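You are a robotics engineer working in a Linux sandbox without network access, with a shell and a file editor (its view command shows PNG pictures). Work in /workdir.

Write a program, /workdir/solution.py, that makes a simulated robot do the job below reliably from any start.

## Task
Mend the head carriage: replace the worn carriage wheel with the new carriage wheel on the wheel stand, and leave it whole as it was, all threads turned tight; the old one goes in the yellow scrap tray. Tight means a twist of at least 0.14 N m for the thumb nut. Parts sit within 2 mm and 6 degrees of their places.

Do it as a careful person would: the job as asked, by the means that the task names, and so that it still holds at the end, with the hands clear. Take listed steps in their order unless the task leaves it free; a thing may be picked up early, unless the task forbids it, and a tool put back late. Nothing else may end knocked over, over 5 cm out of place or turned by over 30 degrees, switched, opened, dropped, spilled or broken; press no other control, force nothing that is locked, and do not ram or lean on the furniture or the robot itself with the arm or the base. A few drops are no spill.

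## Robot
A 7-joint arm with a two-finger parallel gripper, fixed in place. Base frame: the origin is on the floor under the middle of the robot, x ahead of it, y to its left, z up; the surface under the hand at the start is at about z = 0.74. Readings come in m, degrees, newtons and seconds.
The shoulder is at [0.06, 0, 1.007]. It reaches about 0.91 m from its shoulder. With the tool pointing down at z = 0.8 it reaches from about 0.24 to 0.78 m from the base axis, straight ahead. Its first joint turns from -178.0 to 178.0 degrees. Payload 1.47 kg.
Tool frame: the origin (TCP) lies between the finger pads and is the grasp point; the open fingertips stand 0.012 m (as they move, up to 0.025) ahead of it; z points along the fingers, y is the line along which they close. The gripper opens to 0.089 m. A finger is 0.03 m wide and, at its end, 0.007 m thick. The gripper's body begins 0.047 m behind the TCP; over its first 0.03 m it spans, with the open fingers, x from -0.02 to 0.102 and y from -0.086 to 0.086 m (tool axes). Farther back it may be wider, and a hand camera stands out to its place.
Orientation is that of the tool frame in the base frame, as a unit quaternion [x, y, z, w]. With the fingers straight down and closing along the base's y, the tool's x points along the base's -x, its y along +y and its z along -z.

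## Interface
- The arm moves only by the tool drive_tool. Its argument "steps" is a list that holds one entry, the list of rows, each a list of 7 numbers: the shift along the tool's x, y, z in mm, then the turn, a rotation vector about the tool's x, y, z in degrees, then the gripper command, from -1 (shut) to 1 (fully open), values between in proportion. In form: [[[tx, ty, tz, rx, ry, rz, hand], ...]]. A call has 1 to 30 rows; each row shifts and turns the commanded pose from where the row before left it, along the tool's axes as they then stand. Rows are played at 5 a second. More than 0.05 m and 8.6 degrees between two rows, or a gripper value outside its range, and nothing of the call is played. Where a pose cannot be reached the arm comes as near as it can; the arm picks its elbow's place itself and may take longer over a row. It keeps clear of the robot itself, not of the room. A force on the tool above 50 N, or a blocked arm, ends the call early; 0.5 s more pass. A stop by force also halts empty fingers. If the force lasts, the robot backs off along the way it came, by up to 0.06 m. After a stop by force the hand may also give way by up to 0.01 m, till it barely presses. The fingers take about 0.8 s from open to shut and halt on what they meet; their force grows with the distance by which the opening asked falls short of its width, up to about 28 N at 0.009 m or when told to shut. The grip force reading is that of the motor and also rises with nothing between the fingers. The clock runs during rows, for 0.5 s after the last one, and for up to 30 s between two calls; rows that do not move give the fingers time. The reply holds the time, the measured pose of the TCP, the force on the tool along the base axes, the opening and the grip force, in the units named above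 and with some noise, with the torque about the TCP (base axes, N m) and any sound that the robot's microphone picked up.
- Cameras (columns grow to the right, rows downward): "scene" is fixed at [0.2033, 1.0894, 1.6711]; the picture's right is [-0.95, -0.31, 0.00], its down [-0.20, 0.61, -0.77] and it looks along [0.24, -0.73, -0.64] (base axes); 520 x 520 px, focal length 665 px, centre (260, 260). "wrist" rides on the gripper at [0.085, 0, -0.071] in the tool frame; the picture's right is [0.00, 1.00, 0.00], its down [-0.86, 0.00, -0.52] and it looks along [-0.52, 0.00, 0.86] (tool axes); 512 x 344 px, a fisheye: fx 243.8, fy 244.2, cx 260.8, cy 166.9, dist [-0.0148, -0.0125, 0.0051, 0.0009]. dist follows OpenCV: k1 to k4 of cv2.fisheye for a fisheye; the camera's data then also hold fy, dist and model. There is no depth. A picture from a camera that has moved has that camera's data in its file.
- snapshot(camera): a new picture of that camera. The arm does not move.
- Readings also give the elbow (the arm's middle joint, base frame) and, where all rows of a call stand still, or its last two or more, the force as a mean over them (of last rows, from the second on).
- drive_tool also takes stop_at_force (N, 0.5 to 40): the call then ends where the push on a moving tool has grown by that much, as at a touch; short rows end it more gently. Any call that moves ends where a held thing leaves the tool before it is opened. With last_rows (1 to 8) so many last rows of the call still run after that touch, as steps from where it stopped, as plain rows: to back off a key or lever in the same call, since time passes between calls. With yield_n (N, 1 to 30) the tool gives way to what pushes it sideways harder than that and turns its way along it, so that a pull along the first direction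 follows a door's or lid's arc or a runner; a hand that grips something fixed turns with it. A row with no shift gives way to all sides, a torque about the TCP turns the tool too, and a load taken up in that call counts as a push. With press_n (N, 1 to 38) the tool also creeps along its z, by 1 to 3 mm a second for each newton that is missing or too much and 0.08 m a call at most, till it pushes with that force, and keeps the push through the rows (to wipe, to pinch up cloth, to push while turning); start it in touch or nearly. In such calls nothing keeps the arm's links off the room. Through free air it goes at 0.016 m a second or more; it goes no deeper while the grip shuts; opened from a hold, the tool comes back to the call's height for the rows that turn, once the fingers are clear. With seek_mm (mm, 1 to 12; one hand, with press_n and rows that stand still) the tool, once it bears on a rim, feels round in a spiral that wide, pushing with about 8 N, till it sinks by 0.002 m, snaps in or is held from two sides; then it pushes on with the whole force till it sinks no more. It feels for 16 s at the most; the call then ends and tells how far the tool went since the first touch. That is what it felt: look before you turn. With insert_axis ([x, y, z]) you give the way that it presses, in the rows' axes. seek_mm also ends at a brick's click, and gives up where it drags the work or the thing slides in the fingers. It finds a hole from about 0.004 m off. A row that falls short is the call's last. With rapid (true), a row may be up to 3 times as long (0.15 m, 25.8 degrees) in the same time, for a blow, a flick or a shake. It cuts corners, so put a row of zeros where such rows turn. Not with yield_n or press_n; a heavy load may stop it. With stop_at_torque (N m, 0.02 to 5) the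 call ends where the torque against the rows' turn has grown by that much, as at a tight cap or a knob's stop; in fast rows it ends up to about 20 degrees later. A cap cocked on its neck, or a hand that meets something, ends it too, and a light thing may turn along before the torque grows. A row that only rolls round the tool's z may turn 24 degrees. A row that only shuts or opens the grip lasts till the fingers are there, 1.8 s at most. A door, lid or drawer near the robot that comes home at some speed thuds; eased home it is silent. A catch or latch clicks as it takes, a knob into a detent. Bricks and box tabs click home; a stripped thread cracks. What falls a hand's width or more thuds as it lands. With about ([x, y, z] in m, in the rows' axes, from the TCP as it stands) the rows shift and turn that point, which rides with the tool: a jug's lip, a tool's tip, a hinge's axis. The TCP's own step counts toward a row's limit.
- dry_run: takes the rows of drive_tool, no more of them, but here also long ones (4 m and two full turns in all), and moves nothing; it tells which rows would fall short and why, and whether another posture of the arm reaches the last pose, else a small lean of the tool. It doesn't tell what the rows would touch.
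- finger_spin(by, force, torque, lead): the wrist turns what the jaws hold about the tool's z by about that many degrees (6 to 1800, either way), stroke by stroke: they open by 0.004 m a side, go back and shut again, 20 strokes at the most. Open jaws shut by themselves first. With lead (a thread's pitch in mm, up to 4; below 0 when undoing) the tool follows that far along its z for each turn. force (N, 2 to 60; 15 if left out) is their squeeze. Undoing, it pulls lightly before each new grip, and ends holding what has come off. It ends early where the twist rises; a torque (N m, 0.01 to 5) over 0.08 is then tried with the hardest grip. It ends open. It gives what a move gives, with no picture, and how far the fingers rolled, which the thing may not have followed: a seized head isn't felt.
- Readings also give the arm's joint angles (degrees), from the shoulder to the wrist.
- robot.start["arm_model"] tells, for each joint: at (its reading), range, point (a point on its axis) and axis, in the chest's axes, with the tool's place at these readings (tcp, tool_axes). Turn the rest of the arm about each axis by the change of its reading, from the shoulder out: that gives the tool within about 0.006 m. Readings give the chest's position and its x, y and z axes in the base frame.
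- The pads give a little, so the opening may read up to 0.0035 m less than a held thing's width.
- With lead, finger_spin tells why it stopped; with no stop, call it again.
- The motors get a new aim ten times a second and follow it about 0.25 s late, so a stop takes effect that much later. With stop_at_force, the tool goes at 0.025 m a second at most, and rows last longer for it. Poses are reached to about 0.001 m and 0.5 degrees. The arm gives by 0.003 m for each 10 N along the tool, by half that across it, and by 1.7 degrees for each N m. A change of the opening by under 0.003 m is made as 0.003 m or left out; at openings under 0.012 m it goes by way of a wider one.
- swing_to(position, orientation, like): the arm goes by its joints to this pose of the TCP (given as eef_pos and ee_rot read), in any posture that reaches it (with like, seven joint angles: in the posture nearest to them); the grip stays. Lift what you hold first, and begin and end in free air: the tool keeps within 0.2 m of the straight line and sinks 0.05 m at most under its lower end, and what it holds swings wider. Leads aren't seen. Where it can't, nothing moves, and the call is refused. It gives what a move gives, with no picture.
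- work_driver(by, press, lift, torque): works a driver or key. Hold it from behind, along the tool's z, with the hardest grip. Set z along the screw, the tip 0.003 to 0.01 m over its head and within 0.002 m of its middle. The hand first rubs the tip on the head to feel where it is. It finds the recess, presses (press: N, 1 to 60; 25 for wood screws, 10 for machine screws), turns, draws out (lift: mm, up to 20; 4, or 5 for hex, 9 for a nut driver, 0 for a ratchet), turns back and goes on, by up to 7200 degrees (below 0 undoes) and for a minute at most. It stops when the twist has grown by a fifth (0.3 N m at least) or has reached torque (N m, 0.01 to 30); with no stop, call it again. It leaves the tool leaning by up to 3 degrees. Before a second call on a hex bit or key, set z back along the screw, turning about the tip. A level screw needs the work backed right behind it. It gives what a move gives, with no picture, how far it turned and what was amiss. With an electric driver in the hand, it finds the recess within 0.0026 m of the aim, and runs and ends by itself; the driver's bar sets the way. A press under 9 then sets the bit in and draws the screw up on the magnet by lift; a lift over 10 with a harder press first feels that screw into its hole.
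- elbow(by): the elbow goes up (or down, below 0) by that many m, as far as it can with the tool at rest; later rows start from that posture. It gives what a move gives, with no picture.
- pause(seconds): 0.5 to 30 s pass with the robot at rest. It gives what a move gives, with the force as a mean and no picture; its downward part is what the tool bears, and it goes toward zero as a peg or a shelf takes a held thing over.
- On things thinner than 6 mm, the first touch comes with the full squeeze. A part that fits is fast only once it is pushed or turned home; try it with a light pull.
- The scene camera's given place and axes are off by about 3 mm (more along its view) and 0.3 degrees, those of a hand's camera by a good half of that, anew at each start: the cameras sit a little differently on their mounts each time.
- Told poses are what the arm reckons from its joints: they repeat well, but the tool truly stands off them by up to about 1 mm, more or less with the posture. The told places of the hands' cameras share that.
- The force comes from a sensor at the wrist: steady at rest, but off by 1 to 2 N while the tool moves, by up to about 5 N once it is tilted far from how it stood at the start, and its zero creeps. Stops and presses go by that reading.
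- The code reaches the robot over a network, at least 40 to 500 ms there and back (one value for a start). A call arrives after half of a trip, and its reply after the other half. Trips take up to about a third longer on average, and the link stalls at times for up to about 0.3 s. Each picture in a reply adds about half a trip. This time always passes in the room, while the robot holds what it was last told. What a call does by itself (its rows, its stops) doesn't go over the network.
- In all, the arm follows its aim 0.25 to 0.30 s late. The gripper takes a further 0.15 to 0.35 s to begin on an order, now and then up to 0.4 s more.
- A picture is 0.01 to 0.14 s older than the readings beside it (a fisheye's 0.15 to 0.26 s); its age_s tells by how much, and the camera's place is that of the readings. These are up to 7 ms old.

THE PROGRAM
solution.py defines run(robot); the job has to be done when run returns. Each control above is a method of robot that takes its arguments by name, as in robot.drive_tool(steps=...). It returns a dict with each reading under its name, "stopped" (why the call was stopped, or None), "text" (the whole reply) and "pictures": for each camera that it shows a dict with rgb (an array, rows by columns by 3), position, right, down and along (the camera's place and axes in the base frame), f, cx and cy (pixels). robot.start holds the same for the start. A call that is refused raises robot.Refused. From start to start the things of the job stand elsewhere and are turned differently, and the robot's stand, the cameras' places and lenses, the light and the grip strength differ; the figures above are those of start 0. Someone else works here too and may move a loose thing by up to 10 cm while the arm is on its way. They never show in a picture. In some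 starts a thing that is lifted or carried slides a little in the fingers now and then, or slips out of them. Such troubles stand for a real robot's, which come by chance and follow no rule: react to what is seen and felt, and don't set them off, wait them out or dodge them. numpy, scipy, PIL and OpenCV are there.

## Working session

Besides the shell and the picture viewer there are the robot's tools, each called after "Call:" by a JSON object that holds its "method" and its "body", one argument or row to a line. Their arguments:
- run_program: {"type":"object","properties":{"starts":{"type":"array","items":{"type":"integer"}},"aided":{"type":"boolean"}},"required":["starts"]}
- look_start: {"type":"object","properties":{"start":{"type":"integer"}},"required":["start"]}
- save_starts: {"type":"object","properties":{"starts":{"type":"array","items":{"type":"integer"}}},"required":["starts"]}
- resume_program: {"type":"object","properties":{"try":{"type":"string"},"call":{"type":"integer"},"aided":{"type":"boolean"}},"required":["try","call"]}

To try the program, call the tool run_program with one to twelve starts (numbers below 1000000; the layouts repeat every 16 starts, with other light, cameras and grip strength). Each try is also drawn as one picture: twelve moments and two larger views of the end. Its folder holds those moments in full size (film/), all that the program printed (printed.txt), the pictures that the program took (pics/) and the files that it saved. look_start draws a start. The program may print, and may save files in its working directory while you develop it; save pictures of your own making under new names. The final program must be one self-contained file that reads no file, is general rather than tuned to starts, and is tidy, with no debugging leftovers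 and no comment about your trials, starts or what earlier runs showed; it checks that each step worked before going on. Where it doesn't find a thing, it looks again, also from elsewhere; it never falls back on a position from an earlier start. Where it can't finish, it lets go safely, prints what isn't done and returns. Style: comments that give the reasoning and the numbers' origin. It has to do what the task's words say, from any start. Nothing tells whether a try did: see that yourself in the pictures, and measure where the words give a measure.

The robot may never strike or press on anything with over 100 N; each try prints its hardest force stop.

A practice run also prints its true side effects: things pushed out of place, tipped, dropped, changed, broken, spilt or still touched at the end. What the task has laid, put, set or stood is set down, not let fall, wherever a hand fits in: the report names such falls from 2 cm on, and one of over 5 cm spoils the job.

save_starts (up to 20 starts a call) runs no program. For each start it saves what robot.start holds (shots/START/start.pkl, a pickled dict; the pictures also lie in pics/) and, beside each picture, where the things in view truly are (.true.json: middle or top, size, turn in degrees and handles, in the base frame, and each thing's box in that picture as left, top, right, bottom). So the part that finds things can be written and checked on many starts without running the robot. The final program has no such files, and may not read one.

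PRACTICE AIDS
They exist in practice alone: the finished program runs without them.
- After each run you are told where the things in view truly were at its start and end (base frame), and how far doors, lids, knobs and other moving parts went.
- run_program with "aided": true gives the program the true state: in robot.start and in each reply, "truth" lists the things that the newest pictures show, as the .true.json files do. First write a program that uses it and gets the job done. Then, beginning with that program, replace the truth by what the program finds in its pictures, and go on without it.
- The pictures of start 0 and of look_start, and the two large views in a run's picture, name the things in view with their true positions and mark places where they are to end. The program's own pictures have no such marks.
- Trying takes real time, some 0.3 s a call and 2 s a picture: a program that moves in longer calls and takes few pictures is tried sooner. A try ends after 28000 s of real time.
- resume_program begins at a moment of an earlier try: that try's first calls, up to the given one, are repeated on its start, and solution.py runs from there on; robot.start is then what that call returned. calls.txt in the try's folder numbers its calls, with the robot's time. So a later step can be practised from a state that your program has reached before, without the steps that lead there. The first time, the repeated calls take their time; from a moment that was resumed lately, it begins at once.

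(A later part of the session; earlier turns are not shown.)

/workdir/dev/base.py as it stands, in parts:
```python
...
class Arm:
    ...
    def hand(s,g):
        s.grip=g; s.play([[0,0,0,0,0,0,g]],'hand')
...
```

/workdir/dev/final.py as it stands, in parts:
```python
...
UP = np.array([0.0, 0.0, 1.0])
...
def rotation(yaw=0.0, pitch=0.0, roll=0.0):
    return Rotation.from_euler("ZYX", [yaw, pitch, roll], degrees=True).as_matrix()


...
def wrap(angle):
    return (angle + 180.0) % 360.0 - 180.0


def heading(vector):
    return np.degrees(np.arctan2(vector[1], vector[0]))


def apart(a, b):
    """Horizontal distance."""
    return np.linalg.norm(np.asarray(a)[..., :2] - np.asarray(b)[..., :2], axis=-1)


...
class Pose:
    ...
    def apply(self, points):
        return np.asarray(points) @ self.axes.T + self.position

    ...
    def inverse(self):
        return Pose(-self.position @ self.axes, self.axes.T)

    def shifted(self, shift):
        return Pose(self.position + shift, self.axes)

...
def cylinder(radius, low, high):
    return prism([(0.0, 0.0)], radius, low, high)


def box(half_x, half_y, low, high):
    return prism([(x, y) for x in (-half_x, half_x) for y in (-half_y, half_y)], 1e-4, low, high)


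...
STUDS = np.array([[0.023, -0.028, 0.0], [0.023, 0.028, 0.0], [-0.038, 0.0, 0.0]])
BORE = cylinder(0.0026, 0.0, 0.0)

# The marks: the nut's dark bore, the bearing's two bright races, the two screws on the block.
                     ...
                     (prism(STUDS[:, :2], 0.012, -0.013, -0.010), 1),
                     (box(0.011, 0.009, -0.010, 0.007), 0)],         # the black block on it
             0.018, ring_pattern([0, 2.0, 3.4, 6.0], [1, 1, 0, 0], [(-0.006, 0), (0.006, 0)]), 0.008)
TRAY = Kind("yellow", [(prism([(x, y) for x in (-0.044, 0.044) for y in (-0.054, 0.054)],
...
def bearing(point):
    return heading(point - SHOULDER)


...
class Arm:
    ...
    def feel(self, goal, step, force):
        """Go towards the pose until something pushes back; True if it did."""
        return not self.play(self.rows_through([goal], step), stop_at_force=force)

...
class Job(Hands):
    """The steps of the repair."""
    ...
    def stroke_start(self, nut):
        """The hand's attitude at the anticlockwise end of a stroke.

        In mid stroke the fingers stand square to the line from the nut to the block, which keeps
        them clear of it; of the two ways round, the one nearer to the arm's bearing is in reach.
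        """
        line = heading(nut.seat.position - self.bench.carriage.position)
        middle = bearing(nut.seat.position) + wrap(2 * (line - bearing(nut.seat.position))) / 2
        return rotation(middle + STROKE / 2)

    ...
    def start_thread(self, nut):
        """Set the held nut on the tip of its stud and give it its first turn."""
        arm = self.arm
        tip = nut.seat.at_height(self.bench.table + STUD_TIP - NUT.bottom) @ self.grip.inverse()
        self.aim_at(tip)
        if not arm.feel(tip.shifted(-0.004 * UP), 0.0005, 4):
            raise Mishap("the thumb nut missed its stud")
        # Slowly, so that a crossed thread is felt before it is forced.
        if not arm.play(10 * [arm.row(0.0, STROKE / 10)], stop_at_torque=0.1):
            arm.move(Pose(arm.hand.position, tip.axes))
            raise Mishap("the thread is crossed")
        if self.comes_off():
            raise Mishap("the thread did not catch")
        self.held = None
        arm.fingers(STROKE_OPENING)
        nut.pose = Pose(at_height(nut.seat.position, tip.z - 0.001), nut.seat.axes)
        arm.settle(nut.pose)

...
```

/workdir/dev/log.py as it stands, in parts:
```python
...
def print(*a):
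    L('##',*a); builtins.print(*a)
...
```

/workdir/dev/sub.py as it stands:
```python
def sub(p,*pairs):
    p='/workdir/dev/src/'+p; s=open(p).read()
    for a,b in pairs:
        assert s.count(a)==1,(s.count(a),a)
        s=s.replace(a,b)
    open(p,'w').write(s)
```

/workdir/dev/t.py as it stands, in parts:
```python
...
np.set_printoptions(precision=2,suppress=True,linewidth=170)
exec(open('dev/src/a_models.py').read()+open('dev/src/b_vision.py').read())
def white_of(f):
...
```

Call:
{"method": "run_program", "body": {
  "starts": [2006,3004,3005,3006,3007,3008,3010,3011],
  "aided": true
}}

```text
start 2006: the program ran to its end; ended at 1413 s after 601 calls; force stops 0; side effects: none; picture: runs/028_start2006/film.png
truly, at the start (base frame, m): carriage wheel middle [0.666, 0.066, 0.759], turned -90.0 degrees; carriage wheel middle [0.666, 0.01, 0.759], turned -90.0 degrees; carriage wheel middle [0.628, -0.079, 0.757], turned -65.0 degrees; front plate middle [0.636, 0.038, 0.778], turned -90.0 degrees; thumb nut middle [0.666, 0.066, 0.78], turned -90.0 degrees; thumb nut middle [0.666, 0.01, 0.78], turned -90.0 degrees; thumb nut middle [0.605, 0.038, 0.78], turned -90.0 degrees; worn carriage wheel middle [0.605, 0.038, 0.759], turned -90.0 degrees; yellow scrap tray top [0.645, 0.268, 0.744], turned -90.0 degrees; blue stepper driver middle [0.608, -0.295, 0.755], turned -90.0 degrees; gold stepper driver middle [0.608, -0.245, 0.755], turned -90.0 degrees; gold stepper driver middle [0.66, -0.295, 0.755], turned -90.0 degrees; blue stepper driver middle [0.66, -0.245, 0.755], turned -90.0 degrees; antistatic mat middle [0.66, -0.27, 0.742], turned -90.0 degrees; blue stepper driver middle [0.712, -0.295, 0.755], turned -90.0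 degrees; wheel stand middle [0.628, -0.079, 0.748], turned -65.0 degrees
truly, at the end (base frame, m): carriage wheel middle [0.666, 0.066, 0.759], turned -90.0 degrees; carriage wheel middle [0.605, 0.038, 0.759], turned -30.0 degrees; front plate middle [0.636, 0.038, 0.778], turned -90.0 degrees; thumb nut middle [0.666, 0.066, 0.781], turned -91.0 degrees; thumb nut middle [0.666, 0.01, 0.781], turned -103.0 degrees; thumb nut middle [0.605, 0.038, 0.781], turned -111.0 degrees; worn carriage wheel middle [0.646, 0.272, 0.749], turned -65.0 degrees; yellow scrap tray top [0.645, 0.268, 0.744], turned -90.0 degrees; scrap tray middle [0.645, 0.268, 0.752], turned -90.0 degrees; carriage leaflet middle [0.941, 0.021, 0.873], turned -103.0 degrees; wheel stand middle [0.628, -0.079, 0.748], turned -65.0 degrees
Thumb nut 3 holds 0.22 N m.
Thumb nut 2 holds 0.22 N m.
Trying again: the thread did not catch.
Thumb nut 1 holds 0.21 N m.
The new wheel is in, the carriage is whole and tight, the worn wheel is in the tray.

start 3004: the program ran to its end; ended at 1467 s after 566 calls; force stops 0; side effects: none; picture: runs/028_start3004/film.png
truly, at the start (base frame, m): carriage wheel middle [0.666, 0.016, 0.759], turned -90.0 degrees; carriage wheel middle [0.666, -0.04, 0.759], turned -90.0 degrees; carriage wheel middle [0.632, -0.226, 0.757], turned -97.0 degrees; front plate middle [0.636, -0.012, 0.778], turned -90.0 degrees; thumb nut middle [0.666, 0.016, 0.78], turned -90.0 degrees; thumb nut middle [0.666, -0.04, 0.78], turned -90.0 degrees; thumb nut middle [0.605, -0.012, 0.78], turned -90.0 degrees; worn carriage wheel middle [0.605, -0.012, 0.759], turned -90.0 degrees; yellow scrap tray top [0.645, 0.218, 0.744], turned -90.0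 degrees; gold stepper driver middle [0.608, -0.295, 0.755], turned -90.0 degrees; blue stepper driver middle [0.608, -0.345, 0.755], turned -90.0 degrees; blue stepper driver middle [0.66, -0.295, 0.755], turned -90.0 degrees; gold stepper driver middle [0.66, -0.345, 0.755], turned -90.0 degrees; wheel stand middle [0.632, -0.226, 0.748], turned -97.0 degrees; antistatic mat middle [0.66, -0.32, 0.742], turned -90.0 degrees; blue stepper driver middle [0.712, -0.345, 0.755], turned -90.0 degrees
truly, at the end (base frame, m): carriage wheel middle [0.666, 0.016, 0.759], turned -90.0 degrees; carriage wheel middle [0.606, -0.012, 0.759], turned -47.0 degrees; front plate middle [0.635, -0.012, 0.778], turned -90.0 degrees; thumb nut middle [0.666, 0.016, 0.781], turned -121.0 degrees; thumb nut middle [0.666, -0.04, 0.781], turned -89.0 degrees; thumb nut middle [0.605, -0.012, 0.781], turned -131.0 degrees; worn carriage wheel middle [0.647, 0.221, 0.749], turned -69.0 degrees; yellow scrap tray top [0.645, 0.218, 0.744], turned -90.0 degrees; scrap tray middle [0.645, 0.218, 0.752], turned -90.0 degrees; carriage leaflet middle [0.887, 0.07, 0.873], turned -82.0 degrees
Thumb nut 3 holds 0.23 N m.
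Thumb nut 2 holds 0.21 N m.
Thumb nut 1 holds 0.21 N m.
The new wheel is in, the carriage is whole and tight, the worn wheel is in the tray.

start 3005: the program ran to its end; ended at 1451 s after 582 calls; force stops 0; side effects: none; picture: runs/028_start3005/film.png
truly, at the start (base frame, m): carriage wheel middle [0.716, 0.066, 0.759], turned -90.0 degrees; carriage wheel middle [0.753, -0.1, 0.757], turned -108.0 degrees; front plate middle [0.686, 0.038, 0.778], turned -90.0 degrees; thumb nut middle [0.716, 0.066, 0.78], turned -90.0 degrees; thumb nut middle [0.716, 0.01, 0.78], turned -90.0 degrees; thumb nut middle [0.655, 0.038, 0.78], turned -90.0 degrees; worn carriage wheel middle [0.655, 0.038, 0.759], turned -90.0 degrees; yellow scrap tray top [0.695, 0.268, 0.744], turned -90.0 degrees
truly, at the end (base frame, m): carriage wheel middle [0.716, 0.066, 0.759], turned -90.0 degrees; carriage wheel middle [0.656, 0.038, 0.759], turned -58.0 degrees; front plate middle [0.685, 0.038, 0.778], turned -90.0 degrees; thumb nut middle [0.716, 0.066, 0.781], turned -147.0 degrees; thumb nut middle [0.716, 0.01, 0.781], turned -103.0 degrees; thumb nut middle [0.655, 0.038, 0.781], turned -98.0 degrees; worn carriage wheel middle [0.695, 0.272, 0.749], turned -67.0 degrees; yellow scrap tray top [0.695, 0.268, 0.744], turned -90.0 degrees; scrap tray middle [0.695, 0.268, 0.752], turned -90.0 degrees; carriage leaflet middle [0.967, 0.019, 0.873], turned -96.0 degrees; wheel stand middle [0.753, -0.1, 0.748], turned -108.0 degrees
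Thumb nut 3 holds 0.22 N m.
Thumb nut 2 holds 0.22 N m.
Thumb nut 1 holds 0.23 N m.
The new wheel is in, the carriage is whole and tight, the worn wheel is in the tray.

start 3006: the program ran to its end; ended at 1353 s after 571 calls; force stops 0; side effects: none; picture: runs/028_start3006/film.png
truly, at the start (base frame, m): carriage wheel middle [0.616, 0.166, 0.759], turned -90.0 degrees; carriage wheel middle [0.616, 0.11, 0.759], turned -90.0 degrees; carriage wheel middle [0.599, -0.047, 0.757], turned -109.0 degrees; front plate middle [0.586, 0.138, 0.778], turned -90.0 degrees; thumb nut middle [0.616, 0.166, 0.78], turned -90.0 degrees; thumb nut middle [0.616, 0.11, 0.78], turned -90.0 degrees; thumb nut middle [0.555, 0.138, 0.78], turned -90.0 degrees; worn carriage wheel middle [0.555, 0.138, 0.759], turned -90.0 degrees; yellow scrap tray top [0.595, 0.368, 0.744], turned -90.0 degrees; scrap tray middle [0.595, 0.368, 0.752], turned -90.0 degrees; wheel stand middle [0.599, -0.047, 0.748], turned -109.0 degrees
truly, at the end (base frame, m): carriage wheel middle [0.616, 0.166, 0.759], turned -90.0 degrees; carriage wheel middle [0.616, 0.11, 0.759], turned -90.0 degrees; carriage wheel middle [0.556, 0.138, 0.759], turned -79.0 degrees; front plate middle [0.585, 0.138, 0.778], turned -90.0 degrees; thumb nut middle [0.616, 0.166, 0.781], turned -82.0 degrees; thumb nut middle [0.616, 0.11, 0.781], turned -92.0 degrees; thumb nut middle [0.555, 0.138, 0.781], turned -117.0 degrees; worn carriage wheel middle [0.595, 0.37, 0.749], turned -75.0 degrees; yellow scrap tray top [0.595, 0.368, 0.744], turned -90.0 degrees; scrap tray middle [0.595, 0.368, 0.752], turned -90.0 degrees; carriage leaflet middle [0.922, 0.231, 0.873], turned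 -99.0 degrees
Thumb nut 3 holds 0.23 N m.
Thumb nut 2 holds 0.23 N m.
Thumb nut 1 holds 0.24 N m.
The new wheel is in, the carriage is whole and tight, the worn wheel is in the tray.

start 3007: the program ran to its end; ended at 1492 s after 623 calls; force stops 0; side effects: none; picture: runs/028_start3007/film.png
truly, at the start (base frame, m): carriage wheel middle [0.616, 0.166, 0.759], turned -90.0 degrees; carriage wheel middle [0.647, -0.045, 0.757], turned -128.0 degrees; front plate middle [0.586, 0.138, 0.778], turned -90.0 degrees; thumb nut middle [0.616, 0.166, 0.78], turned -90.0 degrees; thumb nut middle [0.616, 0.11, 0.78], turned -90.0 degrees; thumb nut middle [0.555, 0.138, 0.78], turned -90.0 degrees; worn carriage wheel middle [0.555, 0.138, 0.759], turned -90.0 degrees; yellow scrap tray top [0.607, 0.266, 0.744], turned -71.0 degrees; scrap tray middle [0.607, 0.266, 0.752], turned -71.0 degrees; wheel stand middle [0.647, -0.045, 0.748], turned -128.0 degrees; gold stepper driver middle [0.558, -0.145, 0.755], turned -90.0 degrees; blue stepper driver middle [0.61, -0.145, 0.755], turned -90.0 degrees; blue stepper driver middle [0.558, -0.195, 0.755], turned -90.0 degrees; antistatic mat middle [0.61, -0.17, 0.742], turned -90.0 degrees
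truly, at the end (base frame, m): carriage wheel middle [0.616, 0.166, 0.759], turned -90.0 degrees; carriage wheel middle [0.556, 0.138, 0.759], turned -98.0 degrees; front plate middle [0.586, 0.137, 0.778], turned -90.0 degrees; thumb nut middle [0.616, 0.166, 0.781], turned -113.0 degrees; thumb nut middle [0.616, 0.11, 0.781], turned -89.0 degrees; thumb nut middle [0.555, 0.138, 0.781], turned -108.0 degrees; worn carriage wheel middle [0.608, 0.269, 0.749], turned -84.0 degrees; yellow scrap tray top [0.607, 0.266, 0.744], turned -71.0 degrees; scrap tray middle [0.607, 0.266, 0.752], turned -71.0 degrees; carriage leaflet middle [0.901, 0.144, 0.873], turned -88.0 degrees; wheel stand middle [0.647, -0.045, 0.748], turned -128.0 degrees
Trying again: the part slipped out of the fingers.
Trying again: the thumb nut is no longer where it was.
Thumb nut 3 holds 0.21 N m.
Thumb nut 2 holds 0.21 N m.
Thumb nut 1 holds 0.21 N m.
The new wheel is in, the carriage is whole and tight, the worn wheel is in the tray.

start 3008: the program ran to its end; ended at 1704 s after 629 calls; force stops 0; side effects: none; picture: runs/028_start3008/film.png
truly, at the start (base frame, m): carriage wheel middle [0.566, 0.166, 0.759], turned -90.0 degrees; carriage wheel middle [0.566, 0.11, 0.759], turned -90.0 degrees; carriage wheel middle [0.403, -0.022, 0.757], turned -59.0 degrees; front plate middle [0.536, 0.138, 0.778], turned -90.0 degrees; thumb nut middle [0.566, 0.166, 0.78], turned -90.0 degrees; thumb nut middle [0.566, 0.11, 0.78], turned -90.0 degrees; thumb nut middle [0.505, 0.138, 0.78], turned -90.0 degrees; worn carriage wheel middle [0.505, 0.138, 0.759], turned -90.0 degrees; yellow scrap tray top [0.545, 0.368, 0.744], turned -90.0 degrees; blue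 stepper driver middle [0.508, -0.195, 0.755], turned -90.0 degrees; gold stepper driver middle [0.508, -0.145, 0.755], turned -90.0 degrees; gold stepper driver middle [0.56, -0.195, 0.755], turned -90.0 degrees; blue stepper driver middle [0.56, -0.145, 0.755], turned -90.0 degrees; antistatic mat middle [0.56, -0.17, 0.742], turned -90.0 degrees; blue stepper driver middle [0.612, -0.195, 0.755], turned -90.0 degrees; wheel stand middle [0.403, -0.022, 0.748], turned -59.0 degrees
truly, at the end (base frame, m): carriage wheel middle [0.566, 0.166, 0.759], turned -90.0 degrees; carriage wheel middle [0.566, 0.11, 0.759], turned -90.0 degrees; carriage wheel middle [0.505, 0.138, 0.759], turned -30.0 degrees; front plate middle [0.535, 0.138, 0.778], turned -90.0 degrees; thumb nut middle [0.566, 0.166, 0.781], turned -170.0 degrees; thumb nut middle [0.566, 0.11, 0.781], turned -127.0 degrees; thumb nut middle [0.505, 0.138, 0.781], turned -112.0 degrees; worn carriage wheel middle [0.544, 0.374, 0.749], turned -72.0 degrees; yellow scrap tray top [0.545, 0.368, 0.744], turned -90.0 degrees; scrap tray middle [0.545, 0.368, 0.752], turned -90.0 degrees; carriage leaflet middle [0.885, 0.215, 0.873], turned -97.0 degrees
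Thumb nut 3 holds 0.21 N m.
Trying again: the thumb nut has slid in the fingers.
Thumb nut 2 holds 0.22 N m.
Trying again: the thread did not catch.
Thumb nut 1 holds 0.22 N m.
The new wheel is in, the carriage is whole and tight, the worn wheel is in the tray.

start 3010: the program ran to its end; ended at 1637 s after 591 calls; force stops 0; side effects: none; picture: runs/028_start3010/film.png
truly, at the start (base frame, m): carriage wheel middle [0.766, 0.016, 0.759], turned -90.0 degrees; carriage wheel middle [0.619, -0.117, 0.757], turned -107.0 degrees; front plate middle [0.736, -0.012, 0.778], turned -90.0 degrees; thumb nut middle [0.766, 0.016, 0.78], turned -90.0 degrees; thumb nut middle [0.766, -0.04, 0.78], turned -90.0 degrees; thumb nut middle [0.705, -0.012, 0.78], turned -90.0 degrees; worn carriage wheel middle [0.705, -0.012, 0.759], turned -90.0 degrees; yellow scrap tray top [0.745, 0.218, 0.744], turned -90.0 degrees; gold stepper driver middle [0.708, -0.295, 0.755], turned -90.0 degrees; blue stepper driver middle [0.708, -0.345, 0.755], turned -90.0 degrees; wheel stand middle [0.619, -0.117, 0.748], turned -107.0 degrees; blue stepper driver middle [0.76, -0.295, 0.755], turned -90.0 degrees; gold stepper driver middle [0.76, -0.345, 0.755], turned -90.0 degrees; antistatic mat middle [0.76, -0.32, 0.742], turned -90.0 degrees
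truly, at the end (base frame, m): carriage wheel middle [0.766, 0.016, 0.759], turned -90.0 degrees; carriage wheel middle [0.706, -0.013, 0.759], turned -68.0 degrees; front plate middle [0.735, -0.013, 0.778], turned -90.0 degrees; thumb nut middle [0.766, 0.016, 0.781], turned -108.0 degrees; thumb nut middle [0.766, -0.04, 0.781], turned -86.0 degrees; thumb nut middle [0.705, -0.012, 0.781], turned -102.0 degrees; worn carriage wheel middle [0.745, 0.221, 0.749], turned -73.0 degrees; yellow scrap tray top [0.745, 0.218, 0.744], turned -90.0 degrees; scrap tray middle [0.745, 0.218, 0.752], turned -90.0 degrees; carriage leaflet middle [1.015, 0.026, 0.873], turned -81.0 degrees; wheel stand middle [0.619, -0.117, 0.748], turned -107.0 degrees
Thumb nut 3 holds 0.21 N m.
Trying again: the thumb nut is no longer where it was.
Thumb nut 2 holds 0.21 N m.
Thumb nut 1 holds 0.21 N m.
The new wheel is in, the carriage is whole and tight, the worn wheel is in the tray.

start 3011: the program ran to its end; ended at 1381 s after 593 calls; force stops 0; side effects: none; picture: runs/028_start3011/film.png
truly, at the start (base frame, m): carriage wheel middle [0.716, 0.166, 0.759], turned -90.0 degrees; carriage wheel middle [0.7, 0.017, 0.757], turned -103.0 degrees; front plate middle [0.686, 0.138, 0.778], turned -90.0 degrees; thumb nut middle [0.716, 0.166, 0.78], turned -90.0 degrees; thumb nut middle [0.716, 0.11, 0.78], turned -90.0 degrees; thumb nut middle [0.655, 0.138, 0.78], turned -90.0 degrees; worn carriage wheel middle [0.655, 0.138, 0.759], turned -90.0 degrees; yellow scrap tray top [0.695, 0.368, 0.744], turned -90.0 degrees; wheel stand middle [0.7, 0.017, 0.748], turned -103.0 degrees; gold stepper driver middle [0.658, -0.145, 0.755], turned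 -90.0 degrees; blue stepper driver middle [0.658, -0.195, 0.755], turned -90.0 degrees; blue stepper driver middle [0.71, -0.145, 0.755], turned -90.0 degrees; antistatic mat middle [0.71, -0.17, 0.742], turned -90.0 degrees; gold stepper driver middle [0.71, -0.195, 0.755], turned -90.0 degrees; blue stepper driver middle [0.762, -0.195, 0.755], turned -90.0 degrees
truly, at the end (base frame, m): carriage wheel middle [0.716, 0.166, 0.759], turned -90.0 degrees; carriage wheel middle [0.656, 0.138, 0.759], turned -74.0 degrees; front plate middle [0.685, 0.138, 0.778], turned -90.0 degrees; thumb nut middle [0.716, 0.166, 0.781], turned -156.0 degrees; thumb nut middle [0.716, 0.11, 0.781], turned -125.0 degrees; thumb nut middle [0.655, 0.138, 0.781], turned -138.0 degrees; worn carriage wheel middle [0.695, 0.37, 0.749], turned -71.0 degrees; yellow scrap tray top [0.695, 0.368, 0.744], turned -90.0 degrees; scrap tray middle [0.695, 0.368, 0.752], turned -90.0 degrees; carriage leaflet middle [0.906, 0.215, 0.873], turned -83.0 degrees; wheel stand middle [0.7, 0.017, 0.748], turned -103.0 degrees
Thumb nut 3 holds 0.23 N m.
Trying again: the thumb nut is no longer where it was.
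Thumb nut 2 holds 0.21 N m.
Thumb nut 1 holds 0.21 N m.
The new wheel is in, the carriage is whole and tight, the worn wheel is in the tray.
```

```bash
cd /workdir; md5sum solution.py dev/final.py dev/final_v1.py; for r in 028_start2006 028_start3008 020_start17; do echo == $r; n=$(grep -n "did not catch" runs/$r/log.txt | head -1 | cut -d: -f1); awk -v n=$n 'NR>=n-22 && NR<=n' runs/$r/log.txt | cut -c1-190; echo ...; awk -v n=$n 'NR>n' runs/$r/log.txt | grep -A22 -m1 '> start_thread' | cut -c1-190 | grep -v snap; done
```

```text
ce6ae7f3c7a38dae995fd29c0a3841c9  solution.py
270ab5ab18e1ab221f363ede7cb509b7  dev/final.py
270ab5ab18e1ab221f363ede7cb509b7  dev/final_v1.py
== 028_start2006
      drive2 c497 t1174 [ 0.7324 -0.0354  0.7701] [-110.2   -0.2    0. ] F [-0.1, -0.4, 0.2] Tz 0.0 w 0.0339 j [14, -13, 114]  
      drive2 c498 t1175 [ 0.7312 -0.0347  0.7698] [-109.7    0.5    0.1] F [-0.2, -0.6, 0.4] Tz 0.0 w 0.0339 j [14, -13, 113]  
      drive10 c499 t1177 [ 0.7321 -0.0352  0.7493] [-109.8   -0.3   -0.1] F [-0.2, -0.5, 0.5] Tz 0.0 w 0.0339 j [15, -15, 114] {'stop_at_force': 5} 
      drive1 c500 t1179 [ 0.7321 -0.0352  0.7492] [-109.8   -0.3   -0.1] F [-0.3, -0.5, 0.3] Tz -0.01 w 0.0243 j [15, -15, 114]  
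> seen_grip
      snap 96 call 501
< seen_grip [ 0.0014 -0.0009  0.0007] [0. 0. 0.] cpu 0.1
< pick_up True cpu 0.3
> start_thread thumb nut
> aim_at [0.6649 0.0111 0.7882] [-20.6   0.    0. ]
> carry_over [0.6649 0.0111 0.7882] [-20.6   0.    0. ]
      drive17 c502 t1183 [ 0.7315 -0.0353  0.7987] [-109.8   -0.3   -0.1] F [-0.2, -0.5, 0.0] Tz -0.01 w 0.0243 j [15, -13, 113] {'stop_at_force': 12} 
      drive13 c503 t1186 [0.6655 0.0113 0.7988] [-20.7   0.1  -0.2] F [-0.1, -0.5, 0.4] Tz 0.0 w 0.0243 j [34, -26, 37]  
> seen_grip
      snap 97 call 504
< seen_grip [ 0.0008 -0.0001  0.0007] [0. 0. 0.] cpu 0.1
      drive2 c505 t1187 [0.6646 0.0111 0.7988] [-20.7  -0.   -0.2] F [0.0, -0.5, -0.2] Tz -0.01 w 0.0243 j [34, -26, 37]  
      drive30 c506 t1190 [0.6646 0.0114 0.7953] [-20.7   0.1  -0.1] F [0.2, -0.3, 1.0] Tz 0.0 w 0.0243 j [33, -26, 37] {'stop_at_force': 4} stopped in row 12: the force on the tool changed b
      drive10 c507 t1193 [0.6648 0.0109 0.7957] [-80.6  -0.1  -0.2] F [-0.2, -0.6, 0.1] Tz 0.0 w 0.0243 j [20, -16, 91] {'stop_at_torque': 0.1} 
> comes_off
      drive3 c508 t1194 [0.6647 0.0113 0.7987] [-80.5  -0.1  -0.2] F [-0.3, -0.5, -0.1] Tz -0.01 w 0.0243 j [21, -15, 91]  
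< comes_off True cpu 0.0
## Trying again: the thread did not catch.
...
> start_thread thumb nut
> aim_at [0.6655 0.0098 0.7885] [-20.6   0.    0. ]
> carry_over [0.6655 0.0098 0.7885] [-20.6   0.    0. ]
      drive17 c538 t1236 [ 0.5466 -0.0457  0.7996] [-9.9  0.1 -0. ] F [-0.2, -0.3, -0.2] Tz 0.0 w 0.0243 j [40, -19, 18] {'stop_at_force': 12} 
      drive8 c539 t1239 [0.6646 0.0102 0.7991] [-20.7  -0.2  -0.1] F [-0.1, -0.1, -0.1] Tz -0.01 w 0.0243 j [33, -26, 37]  
> seen_grip
< seen_grip [ 0.0007 -0.0001  0.0004] [0. 0. 0.] cpu 0.1
      drive2 c541 t1240 [0.6646 0.0102 0.7991] [-20.6  -0.2  -0.1] F [-0.1, -0.1, 0.0] Tz -0.01 w 0.0243 j [33, -26, 37]  
      drive2 c542 t1241 [0.6656 0.0103 0.7989] [-20.6   0.5   0. ] F [-0.2, -0.1, 0.0] Tz 0.0 w 0.0243 j [33, -25, 37]  
      drive2 c543 t1242 [0.6659 0.0098 0.7989] [-20.6  -0.2  -0.1] F [-0.2, -0.2, 0.1] Tz -0.01 w 0.0243 j [33, -26, 37]  
      drive29 c544 t1248 [0.6652 0.0095 0.7878] [-20.6   0.    0. ] F [-0.2, 0.1, 0.5] Tz 0.0 w 0.0243 j [33, -26, 37] {'stop_at_force': 4} stopped in row 28: the force on the tool changed b
      drive10 c545 t1250 [0.6658 0.0102 0.7878] [-80.3   0.    0. ] F [1.4, 2.8, -0.6] Tz 0.03 w 0.0243 j [20, -15, 91] {'stop_at_torque': 0.1} 
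> comes_off
      drive3 c546 t1252 [0.6658 0.0102 0.7878] [-80.6   0.1  -0.1] F [4.8, 3.2, -5.4] Tz 0.01 w 0.0243 j [20, -15, 91]  
      drive1 c547 t1252 [0.6658 0.0103 0.7878] [-80.6   0.2  -0.1] F [1.4, 2.9, -0.7] Tz 0.01 w 0.0243 j [22, -17, 92]  
< comes_off False cpu 0.0
      drive1 c548 t1254 [0.6658 0.0101 0.7878] [-80.7   0.2  -0.1] F [-0.1, -0.2, 0.5] Tz 0.0 w 0.0304 j [22, -17, 92]  
      drive9 c549 t1257 [0.6663 0.0096 0.7875] [-20.7  -0.   -0.1] F [-0.2, -0.3, 0.3] Tz -0.01 w 0.0304 j [33, -26, 37]  
      drive2 c550 t1258 [0.665  0.0101 0.7877] [-20.5   0.    0.1] F [-0.3, -0.3, 0.5] Tz 0.0 w 0.0304 j [33, -26, 37]  
      drive2 c551 t1259 [0.6663 0.0091 0.7875] [-20.5   0.1   0.1] F [-0.2, -0.4, 0.3] Tz 0.0 w 0.0304 j [33, -26, 37]  
> screw_down thumb nut
      drive3 c552 t1260 [0.6667 0.0095 0.7875] [-80.9  -0.1  -0.2] F [-0.8, -0.5, 0.6] Tz -0.01 w 0.0304 j [22, -17, 92]  
== 028_start3008
      drive11 c530 t1433 [0.555  0.0244 0.7494] [0.  0.2 0. ] F [-0.7, 0.8, 1.2] Tz 0.0 w 0.0334 j [28, -20, 17] {'stop_at_force': 5} 
      drive1 c531 t1435 [0.5548 0.0244 0.7493] [0.  0.2 0. ] F [-0.7, 0.9, 1.3] Tz 0.0 w 0.0239 j [28, -20, 17]  
> seen_grip
      snap 104 call 532
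< seen_grip [-0.0002  0.0003  0.0005] [0. 0. 0.] cpu 0.1
< pick_up True cpu 0.3
> start_thread thumb nut
> aim_at [0.5648 0.11   0.7883] [-20.6   0.    0. ]
> carry_over [0.5648 0.11   0.7883] [-20.6   0.    0. ]
      drive17 c533 t1440 [0.5554 0.0243 0.7991] [0.  0.2 0. ] F [-0.4, 0.8, 0.5] Tz -0.01 w 0.0239 j [31, -15, 13] {'stop_at_force': 12} 
      drive6 c534 t1442 [0.5651 0.11   0.7991] [-20.7   0.    0.1] F [-0.6, 0.4, 0.5] Tz 0.0 w 0.0239 j [30, -16, 44]  
> seen_grip
      snap 105 call 535
< seen_grip [-0.0007 -0.0003  0.0005] [0. 0. 0.] cpu 0.1
      drive2 c536 t1445 [0.5652 0.1098 0.7991] [-20.7   0.    0.1] F [-0.6, 0.4, 0.6] Tz 0.0 w 0.0239 j [30, -16, 44]  
      drive2 c537 t1446 [0.5652 0.1098 0.7991] [-20.7   0.    0.1] F [-0.7, 0.4, 0.5] Tz 0.0 w 0.0239 j [30, -16, 44]  
      drive2 c538 t1447 [0.5637 0.1095 0.7991] [-20.7   0.    0.1] F [-0.6, 0.4, 0.5] Tz 0.0 w 0.0239 j [30, -16, 44]  
      drive30 c539 t1450 [0.5643 0.1098 0.7948] [-20.1   0.1  -0.4] F [-0.1, 0.4, 0.8] Tz -0.01 w 0.0239 j [30, -17, 44] {'stop_at_force': 4} stopped in row 11: the force on the tool changed
      drive10 c540 t1454 [0.5643 0.1106 0.7948] [-80.5  -0.4  -0.3] F [-0.3, 0.8, 1.0] Tz 0.0 w 0.0239 j [18, -10, 100] {'stop_at_torque': 0.1} 
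> comes_off
      drive3 c541 t1455 [0.5643 0.1104 0.7978] [-80.4  -0.4  -0.3] F [-0.8, 0.4, 0.7] Tz -0.01 w 0.0239 j [18, -10, 100]  
< comes_off True cpu 0.0
## Trying again: the thread did not catch.
...
> start_thread thumb nut
> aim_at [0.5653 0.1107 0.7888] [-20.6   0.    0. ]
> carry_over [0.5653 0.1107 0.7888] [-20.6   0.    0. ]
      drive17 c571 t1512 [0.6341 0.0697 0.7994] [-80.   -0.1   0.6] F [-0.8, 0.7, 0.6] Tz -0.01 w 0.0239 j [-13, 9, 81] {'stop_at_force': 12} 
      drive9 c572 t1515 [0.565  0.1103 0.7986] [-21.   -0.4   0.3] F [-0.7, 0.6, 0.4] Tz -0.01 w 0.0239 j [-2, 1, 32]  
> seen_grip
< seen_grip [-0.0006 -0.0001  0.    ] [0. 0. 0.] cpu 0.1
      drive2 c574 t1517 [0.5657 0.111  0.7986] [-20.5  -0.2  -0.2] F [-0.8, 0.4, 0.3] Tz -0.01 w 0.0239 j [-2, 1, 32]  
      drive2 c575 t1518 [0.5653 0.1101 0.7988] [-20.5  -0.1   0.4] F [-0.8, 0.6, 0.3] Tz -0.01 w 0.0239 j [-2, 1, 32]  
      drive2 c576 t1520 [0.5647 0.1115 0.7989] [-20.8   0.2  -0.3] F [-0.6, 0.9, 0.7] Tz 0.0 w 0.0239 j [-2, 1, 33]  
      drive29 c577 t1526 [0.5654 0.1101 0.7883] [-20.8   0.    0.1] F [-0.2, 0.3, 1.2] Tz -0.02 w 0.0239 j [-2, 1, 32] {'stop_at_force': 4} stopped in row 27: the force on the tool changed b
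      drive10 c578 t1529 [0.5657 0.1104 0.7882] [-80.5   0.1   0.1] F [-0.5, 0.8, 1.2] Tz -0.01 w 0.0239 j [-12, 6, 88] {'stop_at_torque': 0.1} 
> comes_off
      drive3 c579 t1531 [0.5657 0.1104 0.7882] [-80.3   0.1   0.1] F [2.5, 1.2, -4.8] Tz -0.03 w 0.0239 j [-12, 6, 88]  
      drive1 c580 t1532 [0.5657 0.1104 0.7882] [-80.3   0.    0. ] F [-0.8, 0.6, 0.9] Tz -0.02 w 0.0239 j [-12, 6, 88]  
< comes_off False cpu 0.0
      drive1 c581 t1533 [0.5657 0.1104 0.7882] [-80.3   0.1   0.1] F [-0.7, 0.6, 1.0] Tz -0.01 w 0.0312 j [-12, 6, 88]  
      drive9 c582 t1536 [0.5648 0.1105 0.7882] [-20.3  -0.2   0. ] F [-0.5, 0.6, 0.8] Tz -0.01 w 0.0312 j [-2, 1, 32]  
      drive2 c583 t1538 [0.5648 0.1107 0.7871] [-20.4  -0.2   0. ] F [-0.7, 0.5, 0.8] Tz -0.01 w 0.0312 j [-2, 1, 32]  
      drive2 c584 t1539 [0.5644 0.1097 0.7883] [-20.9   0.3   0.2] F [-0.6, 0.7, 1.0] Tz -0.01 w 0.0312 j [-2, 1, 32]  
> screw_down thumb nut
      drive3 c585 t1540 [0.5643 0.1093 0.7882] [-81.2   0.   -0.3] F [-0.9, 0.7, 0.7] Tz 0.0 w 0.0312 j [-12, 6, 89]  
== 020_start17
      drive11 c365 t864 [0.4801 0.0876 0.7495] [10.  -0.   0.1] F [0.4, -0.4, 0.2] Tz -0.01 w 0.0344 j [33, -18, 15] {'stop_at_force': 5} 
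      drive1 c366 t865 [0.4793 0.0877 0.7497] [10.  0.  0.] F [0.1, -0.4, 0.2] Tz 0.0 w 0.0243 j [33, -17, 14]  
> seen_grip
      snap 77 call 367
< seen_grip [ 0.0007 -0.      0.0006] [0. 0. 0.] cpu 0.0
< pick_up True cpu 0.3
> start_thread thumb nut
> aim_at [0.5557 0.0876 0.7887] [29.9  0.   0. ]
> carry_over [0.5557 0.0876 0.7887] [29.9  0.   0. ]
      drive15 c368 t870 [0.4797 0.0874 0.7944] [10.  0.  0.] F [0.5, -0.3, -0.5] Tz -0.01 w 0.0243 j [37, -8, 8] {'stop_at_force': 12} 
      drive5 c369 t871 [0.5553 0.0872 0.7934] [29.7 -0.1 -0.1] F [0.3, -0.2, 0.0] Tz 0.0 w 0.0243 j [37, -20, -6]  
> seen_grip
      snap 78 call 370
< seen_grip [ 0.0006 -0.0004  0.0006] [0. 0. 0.] cpu 0.0
      drive2 c371 t873 [0.5553 0.0883 0.7935] [30.3 -0.1 -0.1] F [0.3, -0.2, -0.2] Tz 0.0 w 0.0243 j [37, -20, -6]  
      drive2 c372 t874 [0.5561 0.0871 0.7942] [29.7  0.4  0.2] F [0.5, 0.0, -0.4] Tz 0.0 w 0.0243 j [37, -20, -6]  
      drive2 c373 t875 [0.5552 0.0873 0.7941] [29.7 -0.1 -0.1] F [0.5, -0.1, 0.0] Tz 0.0 w 0.0243 j [37, -20, -6]  
      drive19 c374 t878 [0.5557 0.0879 0.7894] [30.1 -0.1  0.1] F [1.2, 0.1, -0.2] Tz -0.01 w 0.0243 j [37, -20, -6] {'stop_at_force': 4} stopped in row 11: the force on the tool changed by 
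      drive10 c375 t881 [0.5561 0.0878 0.7894] [-29.8  -0.2   0.4] F [0.5, -0.2, -0.2] Tz 0.0 w 0.0243 j [25, -13, 49] {'stop_at_torque': 0.1} 
> comes_off
      drive3 c376 t882 [0.5559 0.0877 0.7928] [-29.7  -0.2   0.4] F [0.4, -0.3, -0.2] Tz 0.0 w 0.0243 j [25, -13, 49]  
< comes_off True cpu 0.0
## Trying again: the thread did not catch.
...
> start_thread thumb nut
> aim_at [0.5562 0.0882 0.7897] [29.9  0.   0. ]
> carry_over [0.5562 0.0882 0.7897] [29.9  0.   0. ]
      drive17 c406 t928 [0.4831 0.1532 0.8001] [20.   0.1  0.1] F [0.3, -0.3, -0.5] Tz -0.01 w 0.0236 j [34, -10, 7] {'stop_at_force': 12} 
      drive6 c407 t930 [0.5569 0.0879 0.8   ] [30.  0.  0.] F [0.3, -0.3, 0.0] Tz -0.01 w 0.0236 j [30, -15, -9]  
> seen_grip
< seen_grip [-0.0002 -0.0001 -0.0004] [0. 0. 0.] cpu 0.0
      drive2 c409 t932 [0.5567 0.0883 0.7999] [30.  0.  0.] F [0.3, -0.2, 0.0] Tz -0.01 w 0.0236 j [30, -15, -9]  
      drive2 c410 t933 [0.5556 0.0885 0.7995] [30.  0.  0.] F [0.3, -0.2, -0.1] Tz -0.01 w 0.0236 j [30, -15, -9]  
      drive2 c411 t934 [0.5567 0.0884 0.8007] [29.5  0.   0. ] F [0.3, -0.2, -0.1] Tz -0.01 w 0.0236 j [30, -15, -9]  
      drive30 c412 t940 [0.556  0.0881 0.7892] [30.  0.  0.] F [0.5, -0.2, -0.7] Tz -0.01 w 0.0236 j [29, -16, -9] {'stop_at_force': 4} stopped in row 23: the force on the tool changed by as
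      drive10 c413 t942 [0.5559 0.0876 0.7891] [-30.1   0.    0.1] F [-0.2, -1.7, 0.4] Tz -0.01 w 0.0236 j [18, -10, 47] {'stop_at_torque': 0.1} 
> comes_off
      drive3 c414 t944 [0.5559 0.0876 0.7891] [-30.1   0.    0.1] F [2.8, -2.5, -5.7] Tz -0.03 w 0.0236 j [18, -10, 47]  
      drive1 c415 t945 [0.5559 0.0876 0.7891] [-30.1   0.    0. ] F [-0.4, -3.1, 0.2] Tz -0.03 w 0.0236 j [18, -10, 47]  
< comes_off False cpu 0.0
      drive1 c416 t946 [0.556  0.088  0.7891] [-30.1   0.    0. ] F [0.1, -0.3, 0.0] Tz -0.01 w 0.0312 j [18, -10, 47]  
      drive9 c417 t949 [0.5567 0.0878 0.7892] [29.5  0.2 -0.2] F [0.2, -0.4, 0.0] Tz -0.01 w 0.0312 j [27, -15, -9]  
      drive2 c418 t950 [0.5557 0.0877 0.7879] [30.  -0.1  0.2] F [0.3, -0.3, 0.3] Tz -0.01 w 0.0312 j [28, -14, -10]  
      drive2 c419 t951 [0.5566 0.0877 0.7891] [30.  -0.1  0.3] F [0.4, -0.1, 0.2] Tz -0.01 w 0.0312 j [28, -14, -10]  
> screw_down thumb nut
      drive3 c420 t952 [0.5566 0.0873 0.7892] [-30.3   0.1   0.1] F [0.6, -0.4, 0.3] Tz -0.02 w 0.0312 j [18, -9, 47]  
```

```bash
cd /workdir; cp -r dev/src dev/src_027; python3 - <<'E'
exec(open('dev/sub.py').read())
sub('a_models.py',
 ("BORE = cylinder(0.0026, 0.0, 0.0)\n", "BLOCK = np.array([0.011, 0.009, 0.0])  # half the length and width of the block that is the plate's handle\nBORE = cylinder(0.0026, 0.0, 0.0)\n"),
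 ("                     (box(0.011, 0.009, -0.010, 0.007), 0)],         # the black block on it\n",
  "                     (box(*BLOCK[:2], -0.010, 0.007), 0)],           # the block is black\n"))
sub('f_job.py',
 ("""        In mid stroke the fingers stand square to the line from the nut to the block, which keeps
        them clear of it; of the two ways round, the one nearer to the arm's bearing is in reach.
        \"\"\"
        line = heading(nut.seat.position - self.bench.carriage.position)
        middle = bearing(nut.seat.position) + wrap(2 * (line - bearing(nut.seat.position))) / 2
""",
"""        In mid stroke the fingers stand square to the line from the nut to the block's nearest point,
        which keeps them 4 mm clear of it; of the two ways round, that nearer to the arm's bearing is taken.
        \"\"\"
        plate, stud = self.bench.carriage, nut.seat.position
        line = heading(stud - plate.apply(np.clip(plate.inverse().apply(stud), -BLOCK, BLOCK)))
        middle = bearing(stud) + wrap(2 * (line - bearing(stud))) / 2
"""),
 ("""        if not arm.feel(tip.shifted(-0.004 * UP), 0.0005, 4):
""","""        if not arm.feel(tip.shifted(-0.004 * UP), 0.0005, 4) or arm.hand.z > tip.z + 0.003:
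"""))
E
dev/build.sh; awk 'length>110' dev/final.py; diff dev/final_v1.py dev/final.py
python3 - <<'E'
exec(open('/workdir/dev/final.py').read())
from types import SimpleNamespace as NS
for c in [(0.543,0.138),(0.743,-0.012),(0.693,0.138)]:
    plate=Pose(np.array([*c,0.7835]),rotation(0))
    me=NS(bench=NS(carriage=plate))
    out=[]
    for s in plate.apply(STUDS):
        a=Job.stroke_start(me,NS(seat=Pose(s))); y=heading(a[:,0])
        cl=[]
        for yy in (y,y-60):
            best=1
            for op in (0.024,0.031):
                pts=np.array([(x,sd*(op/2+t),0) for x in np.linspace(-.015,.015,31) for t in np.linspace(0,.007,8) for sd in(-1,1)])
                l=plate.inverse().apply(Pose(s,rotation(yy)).apply(pts))
                best=min(best,apart(l,np.clip(l,-BLOCK,BLOCK)).min())
            cl.append(round(best*1000,1))
        out.append((round(y,1),cl))
    print(c,out)
E
```

```text
1380 dev/final.py
158a159
> BLOCK = np.array([0.011, 0.009, 0.0])  # half the length and width of the block that is the plate's handle
172c173
<                      (box(0.011, 0.009, -0.010, 0.007), 0)],         # the black block on it
---
>                      (box(*BLOCK[:2], -0.010, 0.007), 0)],           # the block is black
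1127,1128c1128,1129
<         In mid stroke the fingers stand square to the line from the nut to the block, which keeps
<         them clear of it; of the two ways round, the one nearer to the arm's bearing is in reach.
---
>         In mid stroke the fingers stand square to the line from the nut to the block's nearest point,
>         which keeps them 4 mm clear of it; of the two ways round, that nearer to the arm's bearing is taken.
1130,1131c1131,1133
<         line = heading(nut.seat.position - self.bench.carriage.position)
<         middle = bearing(nut.seat.position) + wrap(2 * (line - bearing(nut.seat.position))) / 2
---
>         plate, stud = self.bench.carriage, nut.seat.position
>         line = heading(stud - plate.apply(np.clip(plate.inverse().apply(stud), -BLOCK, BLOCK)))
>         middle = bearing(stud) + wrap(2 * (line - bearing(stud))) / 2
1187c1189
<         if not arm.feel(tip.shifted(-0.004 * UP), 0.0005, 4):
---
>         if not arm.feel(tip.shifted(-0.004 * UP), 0.0005, 4) or arm.hand.z > tip.z + 0.003:
(0.543, 0.138) [(np.float64(-27.7), [np.float64(4.5), np.float64(4.5)]), (np.float64(87.7), [np.float64(4.5), np.float64(4.5)]), (np.float64(30.0), [np.float64(3.9), np.float64(3.9)])]
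(0.743, -0.012) [(np.float64(-27.7), [np.float64(4.5), np.float64(4.5)]), (np.float64(87.7), [np.float64(4.5), np.float64(4.5)]), (np.float64(30.0), [np.float64(3.9), np.float64(3.9)])]
(0.693, 0.138) [(np.float64(-27.7), [np.float64(4.5), np.float64(4.5)]), (np.float64(87.7), [np.float64(4.5), np.float64(4.5)]), (np.float64(30.0), [np.float64(3.9), np.float64(3.9)])]
```

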